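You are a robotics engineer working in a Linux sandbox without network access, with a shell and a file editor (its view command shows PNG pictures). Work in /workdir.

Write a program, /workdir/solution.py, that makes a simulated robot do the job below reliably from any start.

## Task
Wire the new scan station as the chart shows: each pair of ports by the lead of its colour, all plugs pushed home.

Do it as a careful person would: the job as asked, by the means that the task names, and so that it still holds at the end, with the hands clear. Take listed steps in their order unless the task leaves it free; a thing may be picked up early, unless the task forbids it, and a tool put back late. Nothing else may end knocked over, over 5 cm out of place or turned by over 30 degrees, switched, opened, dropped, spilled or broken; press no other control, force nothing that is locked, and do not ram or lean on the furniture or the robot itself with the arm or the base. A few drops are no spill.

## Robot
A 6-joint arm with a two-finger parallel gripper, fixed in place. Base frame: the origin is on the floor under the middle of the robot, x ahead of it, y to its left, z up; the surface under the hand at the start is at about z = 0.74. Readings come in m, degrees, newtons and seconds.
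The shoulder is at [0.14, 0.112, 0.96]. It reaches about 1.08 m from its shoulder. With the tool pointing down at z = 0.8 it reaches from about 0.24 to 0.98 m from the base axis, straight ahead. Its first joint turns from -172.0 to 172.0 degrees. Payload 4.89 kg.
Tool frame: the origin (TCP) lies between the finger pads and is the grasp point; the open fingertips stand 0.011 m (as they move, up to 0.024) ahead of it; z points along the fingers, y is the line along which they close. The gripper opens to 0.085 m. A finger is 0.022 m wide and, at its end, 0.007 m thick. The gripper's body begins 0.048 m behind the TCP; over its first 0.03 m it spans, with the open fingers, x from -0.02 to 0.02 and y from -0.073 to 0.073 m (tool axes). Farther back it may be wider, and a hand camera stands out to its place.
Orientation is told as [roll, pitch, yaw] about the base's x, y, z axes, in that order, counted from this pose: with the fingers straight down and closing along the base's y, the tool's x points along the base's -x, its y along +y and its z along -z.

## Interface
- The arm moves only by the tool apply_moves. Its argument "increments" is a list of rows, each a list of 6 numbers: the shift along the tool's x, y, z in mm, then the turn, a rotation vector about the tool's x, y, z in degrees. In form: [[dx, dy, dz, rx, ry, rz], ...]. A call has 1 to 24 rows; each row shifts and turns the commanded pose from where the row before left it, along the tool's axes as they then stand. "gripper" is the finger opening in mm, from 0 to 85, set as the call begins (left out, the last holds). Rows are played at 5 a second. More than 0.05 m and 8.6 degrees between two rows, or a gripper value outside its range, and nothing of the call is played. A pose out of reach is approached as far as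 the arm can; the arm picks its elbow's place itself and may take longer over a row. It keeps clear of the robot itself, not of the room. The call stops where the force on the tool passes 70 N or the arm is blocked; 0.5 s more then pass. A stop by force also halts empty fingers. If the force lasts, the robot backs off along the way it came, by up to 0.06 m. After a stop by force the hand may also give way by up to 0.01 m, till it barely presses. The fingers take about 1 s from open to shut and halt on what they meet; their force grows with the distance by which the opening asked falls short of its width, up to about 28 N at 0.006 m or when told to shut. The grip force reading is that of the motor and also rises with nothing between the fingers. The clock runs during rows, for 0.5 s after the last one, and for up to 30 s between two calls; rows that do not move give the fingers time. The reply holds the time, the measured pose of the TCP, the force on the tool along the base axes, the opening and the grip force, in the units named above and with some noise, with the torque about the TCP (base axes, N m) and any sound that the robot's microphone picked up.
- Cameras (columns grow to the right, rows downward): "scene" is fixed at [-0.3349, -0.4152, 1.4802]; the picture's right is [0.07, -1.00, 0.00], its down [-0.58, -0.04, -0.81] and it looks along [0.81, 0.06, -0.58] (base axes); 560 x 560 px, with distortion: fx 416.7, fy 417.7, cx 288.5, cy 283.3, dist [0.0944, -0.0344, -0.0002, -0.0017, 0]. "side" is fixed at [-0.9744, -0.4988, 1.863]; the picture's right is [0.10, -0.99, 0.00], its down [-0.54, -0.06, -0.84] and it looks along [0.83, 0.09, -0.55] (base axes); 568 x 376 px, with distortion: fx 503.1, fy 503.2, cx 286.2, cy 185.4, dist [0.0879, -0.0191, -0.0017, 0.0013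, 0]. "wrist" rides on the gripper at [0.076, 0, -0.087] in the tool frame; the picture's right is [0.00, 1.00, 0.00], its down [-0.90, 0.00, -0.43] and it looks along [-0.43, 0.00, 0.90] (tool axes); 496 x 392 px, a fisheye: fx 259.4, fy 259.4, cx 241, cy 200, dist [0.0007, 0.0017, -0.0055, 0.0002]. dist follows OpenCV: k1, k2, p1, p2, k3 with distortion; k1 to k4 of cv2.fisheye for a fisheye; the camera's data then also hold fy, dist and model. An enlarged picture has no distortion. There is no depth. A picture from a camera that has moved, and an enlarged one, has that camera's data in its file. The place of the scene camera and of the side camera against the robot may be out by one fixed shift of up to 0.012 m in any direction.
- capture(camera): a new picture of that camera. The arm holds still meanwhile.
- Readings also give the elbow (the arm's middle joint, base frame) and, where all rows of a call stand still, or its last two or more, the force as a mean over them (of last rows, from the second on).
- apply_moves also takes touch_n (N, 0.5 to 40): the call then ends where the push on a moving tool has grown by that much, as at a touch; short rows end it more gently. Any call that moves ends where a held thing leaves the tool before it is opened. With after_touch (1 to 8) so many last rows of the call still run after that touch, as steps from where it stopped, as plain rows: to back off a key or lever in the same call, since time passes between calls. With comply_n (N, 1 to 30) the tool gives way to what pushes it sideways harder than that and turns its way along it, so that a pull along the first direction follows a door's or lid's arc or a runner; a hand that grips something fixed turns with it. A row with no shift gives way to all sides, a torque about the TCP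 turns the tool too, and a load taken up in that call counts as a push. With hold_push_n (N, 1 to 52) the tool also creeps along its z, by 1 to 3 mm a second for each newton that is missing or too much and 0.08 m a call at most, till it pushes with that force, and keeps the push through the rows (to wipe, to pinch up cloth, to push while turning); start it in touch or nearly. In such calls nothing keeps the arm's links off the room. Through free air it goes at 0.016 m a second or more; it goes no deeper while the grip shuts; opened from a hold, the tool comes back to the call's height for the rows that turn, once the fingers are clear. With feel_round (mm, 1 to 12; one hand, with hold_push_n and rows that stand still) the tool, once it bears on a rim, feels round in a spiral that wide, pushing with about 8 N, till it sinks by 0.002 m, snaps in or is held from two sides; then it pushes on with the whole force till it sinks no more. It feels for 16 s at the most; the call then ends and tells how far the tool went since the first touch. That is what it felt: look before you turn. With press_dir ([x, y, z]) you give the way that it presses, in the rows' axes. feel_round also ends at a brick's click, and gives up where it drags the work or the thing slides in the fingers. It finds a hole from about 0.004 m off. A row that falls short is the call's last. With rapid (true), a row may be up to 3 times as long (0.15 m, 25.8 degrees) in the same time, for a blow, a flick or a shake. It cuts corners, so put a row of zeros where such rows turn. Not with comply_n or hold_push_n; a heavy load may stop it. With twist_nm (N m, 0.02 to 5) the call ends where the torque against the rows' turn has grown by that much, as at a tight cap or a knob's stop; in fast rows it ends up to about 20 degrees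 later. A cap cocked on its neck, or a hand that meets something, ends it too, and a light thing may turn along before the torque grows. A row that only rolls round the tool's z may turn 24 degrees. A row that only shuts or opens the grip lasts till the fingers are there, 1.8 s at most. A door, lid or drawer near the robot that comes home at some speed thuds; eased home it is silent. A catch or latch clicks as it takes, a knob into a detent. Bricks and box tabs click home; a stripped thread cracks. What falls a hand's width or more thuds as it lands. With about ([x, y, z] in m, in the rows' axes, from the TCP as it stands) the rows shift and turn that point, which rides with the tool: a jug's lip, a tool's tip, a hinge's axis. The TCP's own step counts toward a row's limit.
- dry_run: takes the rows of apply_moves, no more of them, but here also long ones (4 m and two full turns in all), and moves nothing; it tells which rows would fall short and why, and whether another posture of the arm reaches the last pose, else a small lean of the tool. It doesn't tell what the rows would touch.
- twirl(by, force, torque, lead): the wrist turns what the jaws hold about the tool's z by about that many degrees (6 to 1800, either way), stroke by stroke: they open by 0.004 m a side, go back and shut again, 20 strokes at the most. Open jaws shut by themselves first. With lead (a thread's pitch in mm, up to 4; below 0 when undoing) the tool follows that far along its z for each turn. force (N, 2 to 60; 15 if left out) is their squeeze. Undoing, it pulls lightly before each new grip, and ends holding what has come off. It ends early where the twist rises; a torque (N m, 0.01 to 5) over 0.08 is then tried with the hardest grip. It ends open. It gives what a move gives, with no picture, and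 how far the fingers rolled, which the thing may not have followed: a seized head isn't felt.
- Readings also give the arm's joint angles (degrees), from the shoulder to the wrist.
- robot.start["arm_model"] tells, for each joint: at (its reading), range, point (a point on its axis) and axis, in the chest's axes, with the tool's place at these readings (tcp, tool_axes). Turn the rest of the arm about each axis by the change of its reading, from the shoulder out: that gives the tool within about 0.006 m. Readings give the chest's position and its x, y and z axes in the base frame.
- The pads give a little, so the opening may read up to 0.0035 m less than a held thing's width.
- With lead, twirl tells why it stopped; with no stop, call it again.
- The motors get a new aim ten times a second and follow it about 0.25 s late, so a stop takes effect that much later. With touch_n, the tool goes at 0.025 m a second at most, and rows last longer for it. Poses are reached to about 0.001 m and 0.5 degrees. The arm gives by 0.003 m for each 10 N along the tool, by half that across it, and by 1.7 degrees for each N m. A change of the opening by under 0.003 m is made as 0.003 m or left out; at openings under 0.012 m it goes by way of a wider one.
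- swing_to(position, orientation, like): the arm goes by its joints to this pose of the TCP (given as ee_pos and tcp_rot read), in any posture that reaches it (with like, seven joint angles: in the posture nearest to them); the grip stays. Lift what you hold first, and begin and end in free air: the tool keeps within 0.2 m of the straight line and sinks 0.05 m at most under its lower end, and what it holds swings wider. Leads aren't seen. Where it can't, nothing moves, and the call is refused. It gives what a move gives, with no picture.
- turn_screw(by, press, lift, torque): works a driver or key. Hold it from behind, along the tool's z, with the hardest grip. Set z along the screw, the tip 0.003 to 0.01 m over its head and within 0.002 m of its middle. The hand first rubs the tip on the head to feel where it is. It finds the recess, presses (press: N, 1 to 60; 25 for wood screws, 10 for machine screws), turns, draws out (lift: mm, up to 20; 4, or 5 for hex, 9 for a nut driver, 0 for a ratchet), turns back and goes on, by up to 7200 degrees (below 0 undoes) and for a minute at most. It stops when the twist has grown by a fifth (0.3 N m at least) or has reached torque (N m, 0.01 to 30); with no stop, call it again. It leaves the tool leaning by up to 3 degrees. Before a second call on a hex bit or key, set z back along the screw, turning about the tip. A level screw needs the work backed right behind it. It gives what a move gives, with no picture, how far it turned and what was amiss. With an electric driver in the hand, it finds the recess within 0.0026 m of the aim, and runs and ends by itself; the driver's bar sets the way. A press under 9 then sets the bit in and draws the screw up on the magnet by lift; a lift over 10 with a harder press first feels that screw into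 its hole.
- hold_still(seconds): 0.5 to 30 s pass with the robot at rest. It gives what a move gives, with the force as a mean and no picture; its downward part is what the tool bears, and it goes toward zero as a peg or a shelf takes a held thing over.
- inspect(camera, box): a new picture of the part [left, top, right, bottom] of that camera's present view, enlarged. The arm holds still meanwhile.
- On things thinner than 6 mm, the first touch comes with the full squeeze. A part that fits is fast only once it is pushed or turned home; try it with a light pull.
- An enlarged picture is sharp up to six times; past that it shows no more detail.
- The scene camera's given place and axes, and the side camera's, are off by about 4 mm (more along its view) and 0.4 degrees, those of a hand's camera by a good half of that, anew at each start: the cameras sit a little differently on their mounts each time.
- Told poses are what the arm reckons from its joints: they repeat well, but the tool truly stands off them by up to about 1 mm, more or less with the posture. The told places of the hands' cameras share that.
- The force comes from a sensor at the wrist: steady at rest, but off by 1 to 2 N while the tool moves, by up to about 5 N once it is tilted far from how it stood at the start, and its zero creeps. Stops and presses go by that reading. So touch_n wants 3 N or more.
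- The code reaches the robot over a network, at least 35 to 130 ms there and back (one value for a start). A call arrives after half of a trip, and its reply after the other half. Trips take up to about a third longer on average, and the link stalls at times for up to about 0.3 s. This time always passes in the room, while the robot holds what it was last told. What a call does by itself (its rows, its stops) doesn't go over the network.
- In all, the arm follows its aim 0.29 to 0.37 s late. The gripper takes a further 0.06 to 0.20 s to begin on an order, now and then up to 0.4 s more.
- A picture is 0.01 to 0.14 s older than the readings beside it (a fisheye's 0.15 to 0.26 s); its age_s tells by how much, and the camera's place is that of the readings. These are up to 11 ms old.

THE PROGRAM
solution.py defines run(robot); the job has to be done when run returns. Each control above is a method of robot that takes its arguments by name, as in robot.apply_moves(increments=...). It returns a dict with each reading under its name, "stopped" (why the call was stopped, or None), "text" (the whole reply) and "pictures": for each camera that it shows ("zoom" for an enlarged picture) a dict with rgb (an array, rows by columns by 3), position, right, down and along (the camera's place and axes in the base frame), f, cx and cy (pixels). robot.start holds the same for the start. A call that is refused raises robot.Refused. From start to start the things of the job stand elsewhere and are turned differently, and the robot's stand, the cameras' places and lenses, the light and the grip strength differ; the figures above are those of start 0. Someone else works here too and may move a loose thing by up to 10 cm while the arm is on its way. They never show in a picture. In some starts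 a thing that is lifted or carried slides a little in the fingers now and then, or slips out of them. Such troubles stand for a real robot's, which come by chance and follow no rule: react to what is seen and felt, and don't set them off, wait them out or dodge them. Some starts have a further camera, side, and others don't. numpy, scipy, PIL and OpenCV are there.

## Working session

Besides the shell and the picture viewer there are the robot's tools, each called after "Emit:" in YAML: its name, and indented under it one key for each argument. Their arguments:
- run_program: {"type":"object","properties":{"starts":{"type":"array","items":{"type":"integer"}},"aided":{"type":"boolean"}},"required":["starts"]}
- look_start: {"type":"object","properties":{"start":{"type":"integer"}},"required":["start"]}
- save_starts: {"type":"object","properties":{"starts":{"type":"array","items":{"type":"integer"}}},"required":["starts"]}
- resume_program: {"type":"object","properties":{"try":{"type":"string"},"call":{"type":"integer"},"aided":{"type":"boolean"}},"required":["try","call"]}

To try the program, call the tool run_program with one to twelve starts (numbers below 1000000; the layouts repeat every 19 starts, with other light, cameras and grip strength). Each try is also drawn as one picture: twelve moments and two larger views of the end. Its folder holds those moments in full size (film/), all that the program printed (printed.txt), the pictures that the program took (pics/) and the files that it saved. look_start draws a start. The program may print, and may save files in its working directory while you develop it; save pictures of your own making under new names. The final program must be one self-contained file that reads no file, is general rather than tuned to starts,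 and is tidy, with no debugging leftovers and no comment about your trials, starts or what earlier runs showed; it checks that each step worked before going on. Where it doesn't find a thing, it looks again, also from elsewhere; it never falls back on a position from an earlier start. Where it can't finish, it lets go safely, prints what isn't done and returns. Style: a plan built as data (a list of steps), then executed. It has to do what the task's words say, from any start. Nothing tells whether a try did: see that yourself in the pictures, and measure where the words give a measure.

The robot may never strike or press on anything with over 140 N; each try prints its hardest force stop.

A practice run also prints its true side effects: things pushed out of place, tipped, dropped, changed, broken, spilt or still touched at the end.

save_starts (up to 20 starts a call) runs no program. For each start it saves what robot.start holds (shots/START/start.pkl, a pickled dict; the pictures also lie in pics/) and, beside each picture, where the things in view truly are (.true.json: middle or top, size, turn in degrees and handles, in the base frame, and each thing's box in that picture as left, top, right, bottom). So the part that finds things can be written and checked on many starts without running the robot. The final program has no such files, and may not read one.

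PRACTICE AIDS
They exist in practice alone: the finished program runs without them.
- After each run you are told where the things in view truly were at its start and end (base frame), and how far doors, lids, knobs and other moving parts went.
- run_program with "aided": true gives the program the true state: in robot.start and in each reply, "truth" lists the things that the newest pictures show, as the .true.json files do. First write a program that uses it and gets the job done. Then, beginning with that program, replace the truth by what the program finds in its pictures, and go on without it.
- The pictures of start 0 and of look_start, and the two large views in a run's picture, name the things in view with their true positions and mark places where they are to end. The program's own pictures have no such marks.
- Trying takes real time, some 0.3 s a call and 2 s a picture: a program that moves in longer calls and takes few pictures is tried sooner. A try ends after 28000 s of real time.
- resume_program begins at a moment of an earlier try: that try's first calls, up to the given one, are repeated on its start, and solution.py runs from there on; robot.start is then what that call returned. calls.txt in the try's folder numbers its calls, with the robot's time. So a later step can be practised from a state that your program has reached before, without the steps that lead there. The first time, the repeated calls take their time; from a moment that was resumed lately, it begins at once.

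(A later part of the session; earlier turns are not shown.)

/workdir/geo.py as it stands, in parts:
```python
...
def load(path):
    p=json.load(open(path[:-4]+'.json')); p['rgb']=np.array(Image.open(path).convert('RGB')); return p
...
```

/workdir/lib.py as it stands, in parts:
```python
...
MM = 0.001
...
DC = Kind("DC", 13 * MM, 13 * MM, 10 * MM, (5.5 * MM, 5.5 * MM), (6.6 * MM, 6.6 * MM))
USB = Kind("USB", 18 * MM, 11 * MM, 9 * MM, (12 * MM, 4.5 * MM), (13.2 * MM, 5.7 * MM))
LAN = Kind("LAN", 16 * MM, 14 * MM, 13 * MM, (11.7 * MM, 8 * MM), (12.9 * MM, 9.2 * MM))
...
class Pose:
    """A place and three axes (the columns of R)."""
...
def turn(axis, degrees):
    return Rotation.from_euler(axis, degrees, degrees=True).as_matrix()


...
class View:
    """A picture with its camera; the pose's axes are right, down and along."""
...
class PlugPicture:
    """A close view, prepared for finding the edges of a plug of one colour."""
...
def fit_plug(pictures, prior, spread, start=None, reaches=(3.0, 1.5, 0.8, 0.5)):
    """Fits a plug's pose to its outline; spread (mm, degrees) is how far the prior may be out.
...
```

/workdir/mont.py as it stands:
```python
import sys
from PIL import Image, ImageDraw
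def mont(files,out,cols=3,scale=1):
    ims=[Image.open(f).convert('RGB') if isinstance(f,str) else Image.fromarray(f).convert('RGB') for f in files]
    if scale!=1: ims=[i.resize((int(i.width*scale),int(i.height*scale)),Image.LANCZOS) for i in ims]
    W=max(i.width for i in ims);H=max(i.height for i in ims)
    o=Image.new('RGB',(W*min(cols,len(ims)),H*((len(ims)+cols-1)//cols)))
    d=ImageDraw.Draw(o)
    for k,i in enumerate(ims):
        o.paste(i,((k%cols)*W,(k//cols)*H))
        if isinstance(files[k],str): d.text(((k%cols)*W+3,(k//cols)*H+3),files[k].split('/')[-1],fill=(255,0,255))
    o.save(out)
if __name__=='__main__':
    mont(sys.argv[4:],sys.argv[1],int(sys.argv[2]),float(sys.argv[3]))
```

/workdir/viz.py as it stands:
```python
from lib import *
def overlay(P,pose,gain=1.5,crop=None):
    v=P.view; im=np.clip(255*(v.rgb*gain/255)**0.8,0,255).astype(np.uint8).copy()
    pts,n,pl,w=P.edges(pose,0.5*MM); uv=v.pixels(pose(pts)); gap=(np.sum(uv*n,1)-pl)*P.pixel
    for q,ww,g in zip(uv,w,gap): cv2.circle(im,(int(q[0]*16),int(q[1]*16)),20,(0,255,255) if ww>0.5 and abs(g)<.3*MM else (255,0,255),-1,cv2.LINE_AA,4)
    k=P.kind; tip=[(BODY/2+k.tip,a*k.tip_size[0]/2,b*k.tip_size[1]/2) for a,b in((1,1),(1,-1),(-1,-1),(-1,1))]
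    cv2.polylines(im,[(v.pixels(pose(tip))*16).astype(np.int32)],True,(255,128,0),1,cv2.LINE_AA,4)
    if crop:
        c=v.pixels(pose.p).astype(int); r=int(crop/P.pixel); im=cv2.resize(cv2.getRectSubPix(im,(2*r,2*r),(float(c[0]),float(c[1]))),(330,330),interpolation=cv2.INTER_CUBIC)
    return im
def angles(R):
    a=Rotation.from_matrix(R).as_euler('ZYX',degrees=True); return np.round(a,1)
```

View /workdir/tmp/a.png

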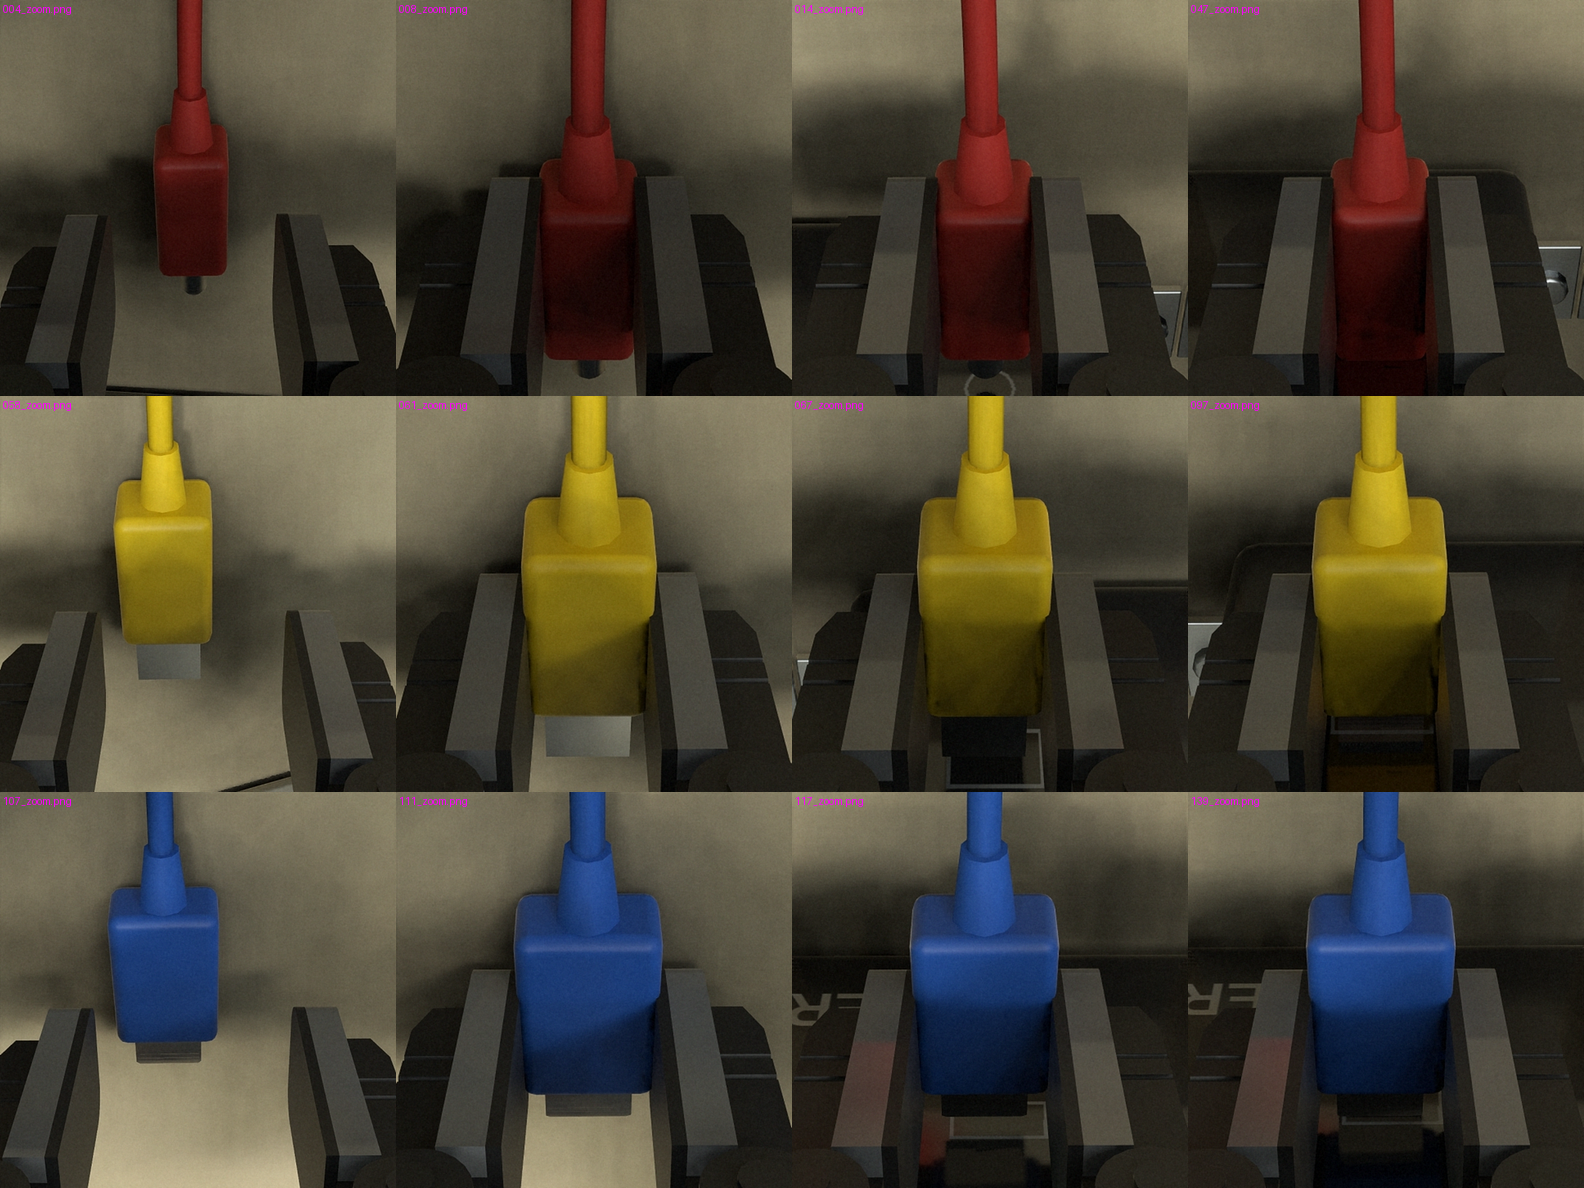

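View /workdir/tmp/b.png

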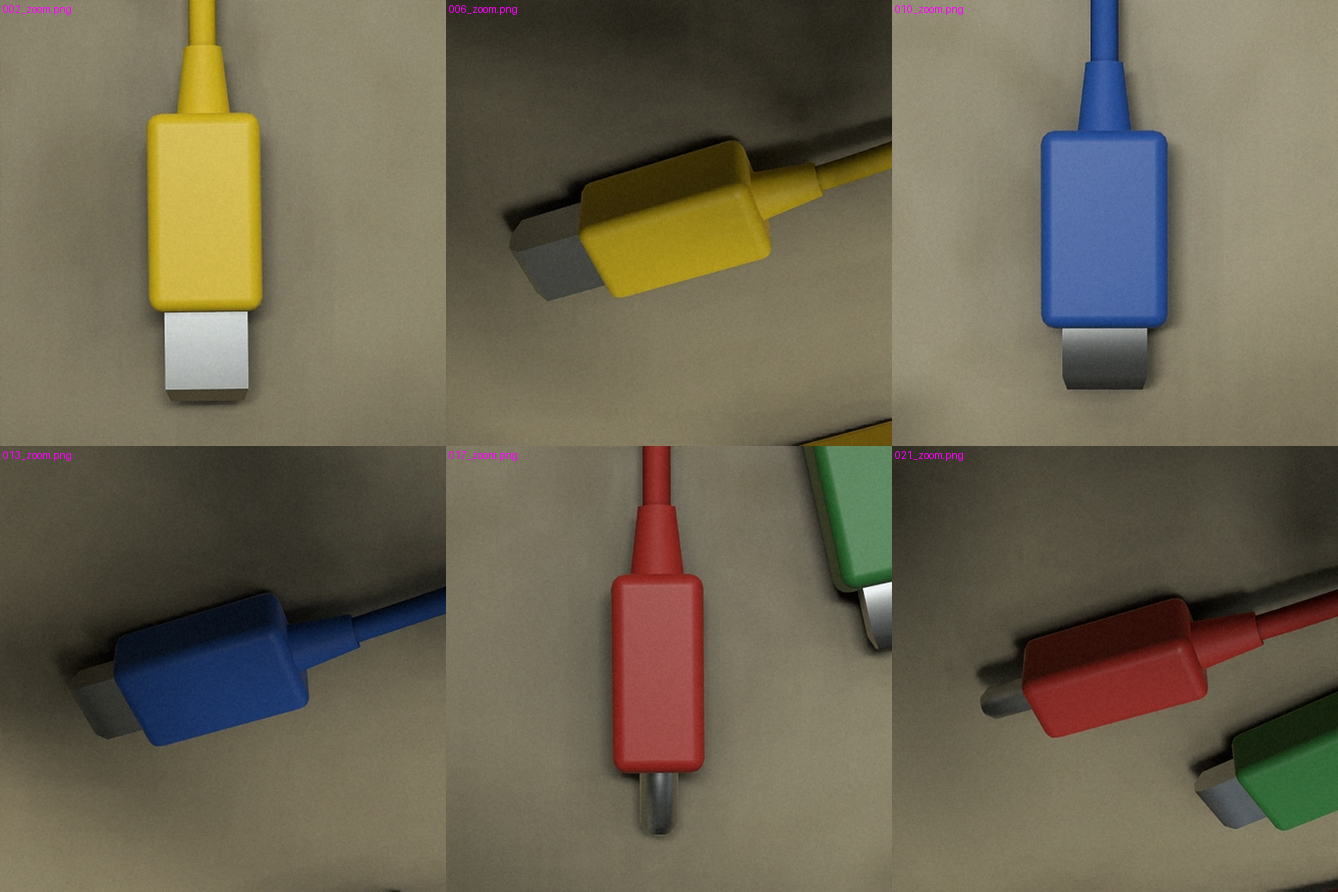

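```bash
cd /workdir && cat > t6.py <<'EOF'
from viz import *
import geo,time
from mont import mont
PL={'red':((0.591,-0.331,0.7465),-39,DC),'yellow':((0.453,-0.458,0.747),-69,LAN),'blue':((0.650,-0.173,0.7455),-72,USB)}
ims=[]
for c,files in [('yellow',['003_start0/pics/002','003_start0/pics/006','004_start0/pics/058','004_start0/pics/061']),('blue',['003_start0/pics/010','003_start0/pics/013','004_start0/pics/107','004_start0/pics/111']),('red',['003_start0/pics/017','003_start0/pics/021','004_start0/pics/004','004_start0/pics/008'])]:
    p,y,k=PL[c]; R=turn('z',y); prior=Pose(np.array(p)-R[:,0]*(k.tip-.010)/2,R)
    for f in files:
        v=View(geo.load(f'runs/{f}_zoom.png')); table=np.array([130,122,100.],np.float32)
        t=time.time()
        P=PlugPicture(v,c,k,table,prior)
        pose,sup=fit_plug([P],prior,np.array([4,4,3,5,5,8.]))
        print(c,f,((pose.p-prior.p)@R/MM).round(2),angles(pose.R),np.round(sup,2),round(time.time()-t,2))
        ims.append(overlay(P,pose))
mont(ims,'tmp/a.png',4,0.9)
EOF
python3 t6.py
```

```text
yellow 003_start0/pics/002 [0. 0. 0.] [-69.   0.   0.] [0.] 0.03
yellow 003_start0/pics/006 [ 0.13 -2.22 -1.52] [-68.2  -0.4   0.1] [0.16] 0.04
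yellow 004_start0/pics/058 [ 2.76 -1.92 -2.74] [-68.8   1.5  -0.2] [1.] 0.04
yellow 004_start0/pics/061 [ 2.66  2.96 -2.82] [-69.5   1.3   0. ] [0.78] 0.04
blue 003_start0/pics/010 [ 2.33 -2.21 -5.21] [-71.7   0.3   0.3] [1.] 0.04
blue 003_start0/pics/013 [ 3.14  1.41 -3.47] [-71.9  -0.5  -0.1] [0.99] 0.04
blue 004_start0/pics/107 [ 3.86 -2.15 -3.08] [-71.9   0.6   0.2] [1.] 0.04
blue 004_start0/pics/111 [ 3.55  2.47 -2.8 ] [-72.1   1.3   0. ] [0.8] 0.04
red 003_start0/pics/017 [0. 0. 0.] [-39.   0.   0.] [0.] 0.02
red 003_start0/pics/021 [0. 0. 0.] [-39.   0.   0.] [0.] 0.02
red 004_start0/pics/004 [ 2.84 -1.81 -2.83] [-38.6   1.6   0.7] [0.98] 0.04
red 004_start0/pics/008 [ 2.67 -1.25 -2.8 ] [-38.9   0.9  -0.4] [0.57] 0.05
```

View /workdir/tmp/a.png

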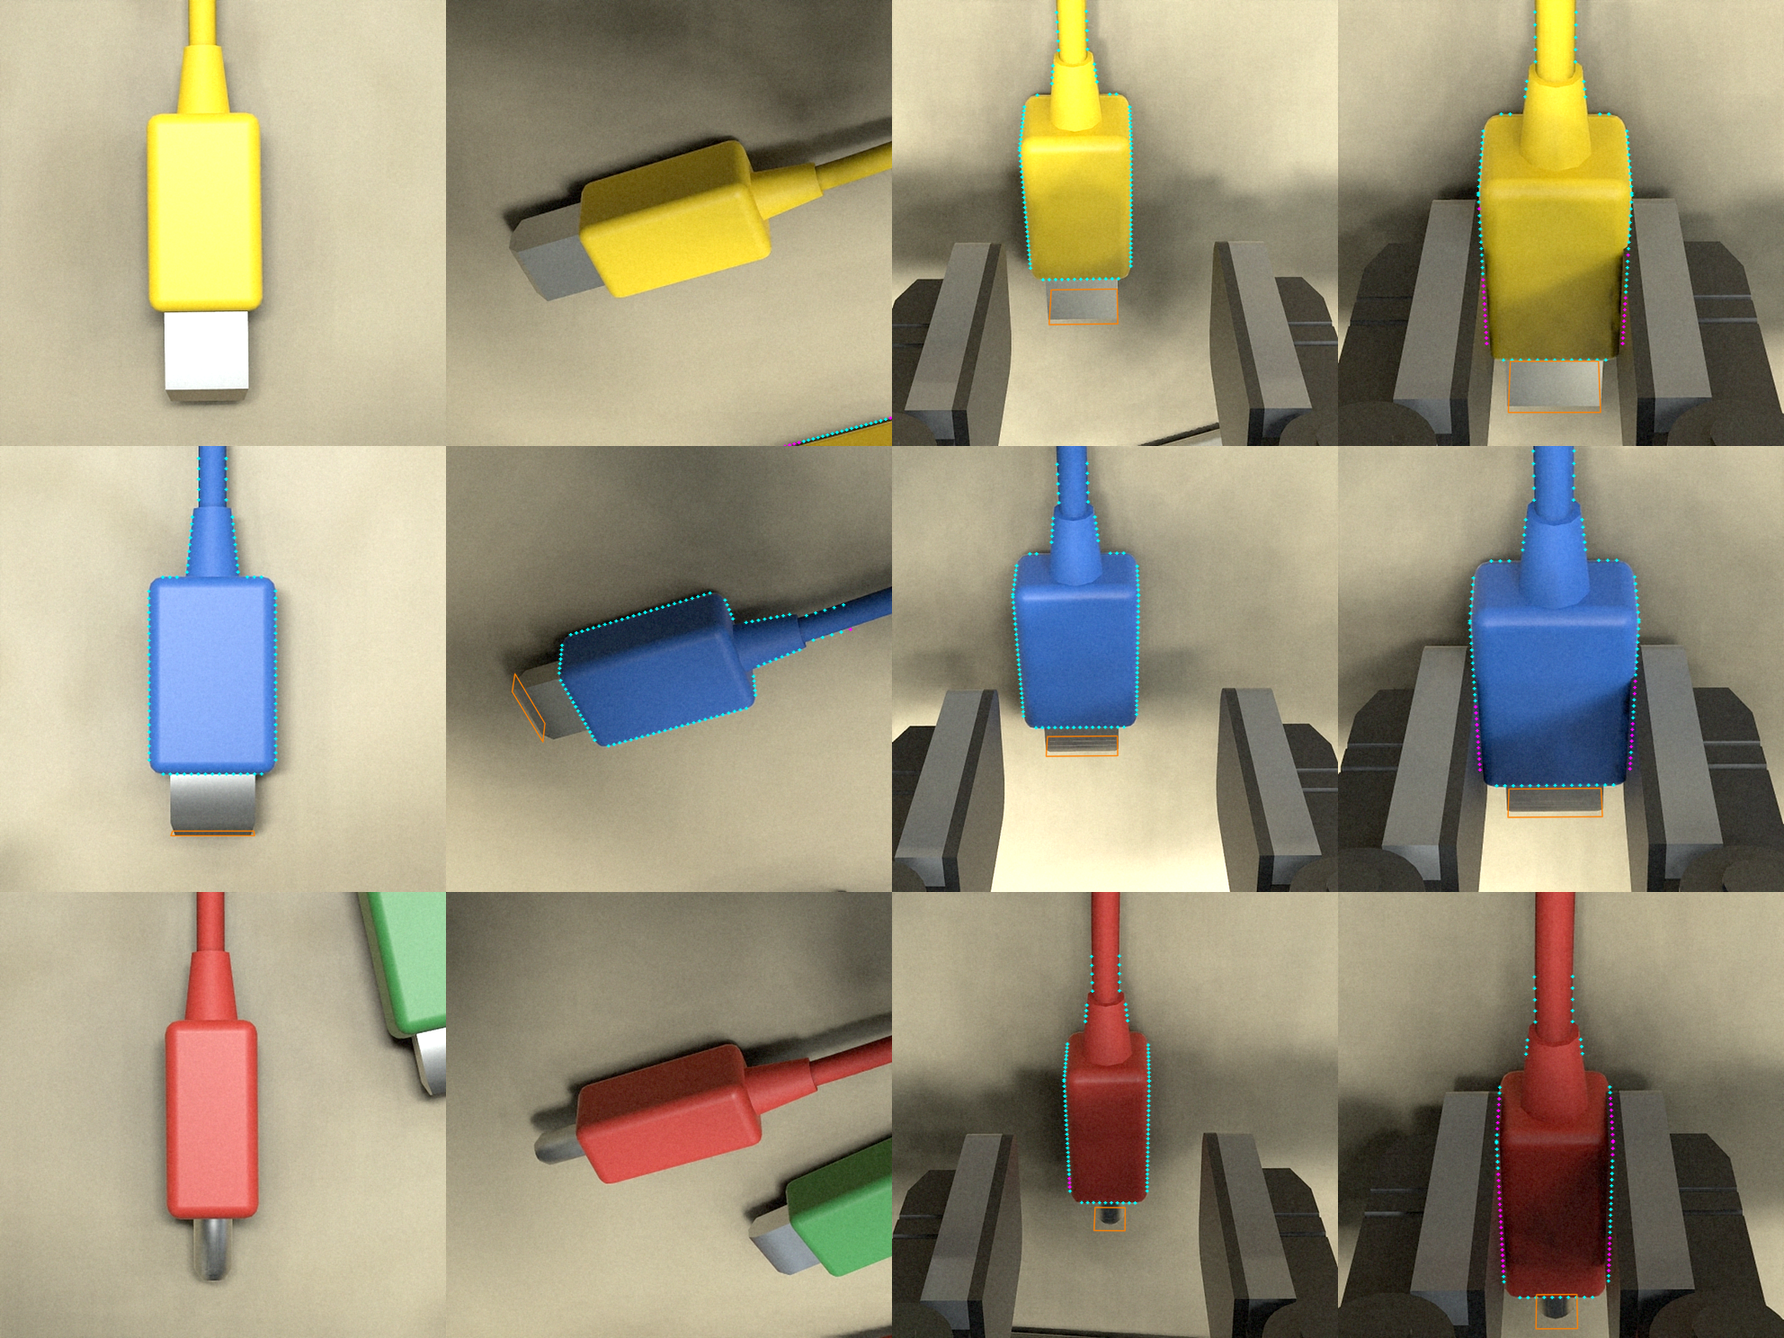

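```bash
cd /workdir && python3 - <<'EOF'
import pickle,numpy as np
for s in (0,14,3):
    d=pickle.load(open(f'shots/{s}/start.pkl','rb'))
    print({k:(v if k not in('pictures','text') else '...') for k,v in d.items()})
EOF
```

```text
{'stopped': None, 'text': '...', 'time': 0.0, 'ee_pos': [0.5102, -0.1568, 1.1566], 'tcp_rot': [0.0, 0.1, 0.0], 'ft_force': [0.0, 0.0, 0.0], 'wrist_torque': [0.0, 0.0, 0.0], 'gripper_width': 0.0853, 'grasp_force': 0.1, 'joint angles': [-35.5, -4.6, 0.0, 92.4, 87.8, 90.0, -35.5], 'elbow': [0.036, 0.0251, 1.3839], 'chest position': [0.0, -0.0001, 0.96], 'chest axes': [[1.0, -0.0002, 0.0], [0.0002, 1.0, 0.0], [0.0, 0.0, 1.0]], 'pictures': '...', 'arm_model': {'at': [-35.52, -4.58, 0.0, 92.39, 87.78, 90.04, -35.5], 'range': [[-170.0, 170.0], [-95.0, 112.0], [0.0, 0.0], [2.0, 164.0], [-66.0, 273.0], [-170.0, 170.0], [-175.0, 175.0]], 'point': [[0.06, 0.0, 0.0], [0.1402, 0.1123, 0.0], [0.1402, 0.1123, 0.0], [0.0365, 0.0254, 0.4236], [0.3553, -0.2022, 0.4386], [0.4291, -0.0988, 0.4386], [0.5104, -0.1569, 0.3385]], 'axis': [[0.0, 0.0, 1.0], [0.581, 0.8139, 0.0], [0.0, 0.0, 0.0], [0.581, 0.8139, 0.0], [-0.581, -0.8139, 0.0], [-0.8139, 0.581, 0.0006], [-0.0009, -0.0002, -1.0]], 'slides': [False, False, False, False, False, False, False], 'tcp': [0.5102, -0.157, 0.1965], 'tool_axes': [[-1.0, 0.0004, 0.0009], [0.0004, 1.0, -0.0002], [-0.0009, -0.0002, -1.0]]}}
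{'stopped': None, 'text': '...', 'time': 0.0, 'ee_pos': [0.2538, -0.3849, 1.0917], 'tcp_rot': [0.0, 0.0, 0.0], 'ft_force': [0.0, 0.0, 0.0], 'wrist_torque': [0.0, 0.0, 0.0], 'gripper_width': 0.0853, 'grasp_force': 0.1, 'joint angles': [-81.4, -10.8, 0.0, 107.3, 96.4, 90.0, -81.4], 'elbow': [0.0551, 0.0799, 1.377], 'chest position': [-0.0001, 0.0001, 0.9601], 'chest axes': [[1.0, 0.0, 0.0], [0.0, 1.0, 0.0], [0.0, 0.0, 1.0]], 'pictures': '...', 'arm_model': {'at': [-81.38, -10.84, 0.0, 107.27, 96.45, 90.0, -81.4], 'range': [[-170.0, 170.0], [-95.0, 112.0], [0.0, 0.0], [2.0, 164.0], [-66.0, 273.0], [-170.0, 170.0], [-175.0, 175.0]], 'point': [[0.06, 0.0, 0.0], [0.1964, 0.0207, 0.0], [0.1964, 0.0207, 0.0], [0.0549, 0.0801, 0.4174], [0.1133, -0.305, 0.3735], [0.2389, -0.286, 0.3735], [0.2539, -0.3849, 0.2735]], 'axis': [[0.0, 0.0, 1.0], [0.9887, 0.1498, 0.0], [0.0, 0.0, 0.0], [0.9887, 0.1498, 0.0], [-0.9887, -0.1498, 0.0], [-0.1498, 0.9887, -0.0003], [0.0001, -0.0003, -1.0]], 'slides': [False, False, False, False, False, False, False], 'tcp': [0.2539, -0.3849, 0.1315], 'tool_axes': [[-1.0, -0.0004, -0.0001], [-0.0004, 1.0, -0.0003], [0.0001, -0.0003, -1.0]]}}
{'stopped': None, 'text': '...', 'time': 0.0, 'ee_pos': [0.2965, -0.4849, 1.1497], 'tcp_rot': [0.0, 0.0, -0.1], 'ft_force': [0.0, 0.0, 0.0], 'wrist_torque': [0.0, 0.0, 0.0], 'gripper_width': 0.0851, 'grasp_force': 0.0, 'joint angles': [-78.3, 4.1, 0.0, 84.7, 88.9, 90.0, -78.3], 'elbow': [0.073, -0.029, 1.384], 'chest position': [0.0001, 0.0, 0.9601], 'chest axes': [[1.0, -0.0002, 0.0], [0.0002, 1.0, 0.0], [0.0, 0.0, 1.0]], 'pictures': '...', 'arm_model': {'at': [-78.33, 4.15, 0.0, 84.68, 88.87, 90.03, -78.28], 'range': [[-170.0, 170.0], [-95.0, 112.0], [0.0, 0.0], [2.0, 164.0], [-66.0, 273.0], [-170.0, 170.0], [-175.0, 175.0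]], 'point': [[0.06, 0.0, 0.0], [0.1951, 0.0279, 0.0], [0.1951, 0.0279, 0.0], [0.0731, -0.0287, 0.4239], [0.1523, -0.4125, 0.4319], [0.2767, -0.3868, 0.4319], [0.2969, -0.4848, 0.332]], 'axis': [[0.0, 0.0, 1.0], [0.9793, 0.2022, 0.0], [0.0, 0.0, 0.0], [0.9793, 0.2022, 0.0], [-0.9793, -0.2022, 0.0], [-0.2022, 0.9793, -0.0007], [-0.0003, -0.0008, -1.0]], 'slides': [False, False, False, False, False, False, False], 'tcp': [0.2968, -0.485, 0.1899], 'tool_axes': [[-1.0, 0.0009, 0.0003], [0.0009, 1.0, -0.0008], [-0.0003, -0.0008, -1.0]]}}
```

```bash
cd /workdir && python3 t5.py | tail -3
```

```text
17 yellow [(0.95, (1.8), 3), (0.94, (2.6), 3), (0.48, (51.3), 175), (0.46, (78.9), 175)]
17 white [(0.91,), (0.88,)]
4.261141061782837
```

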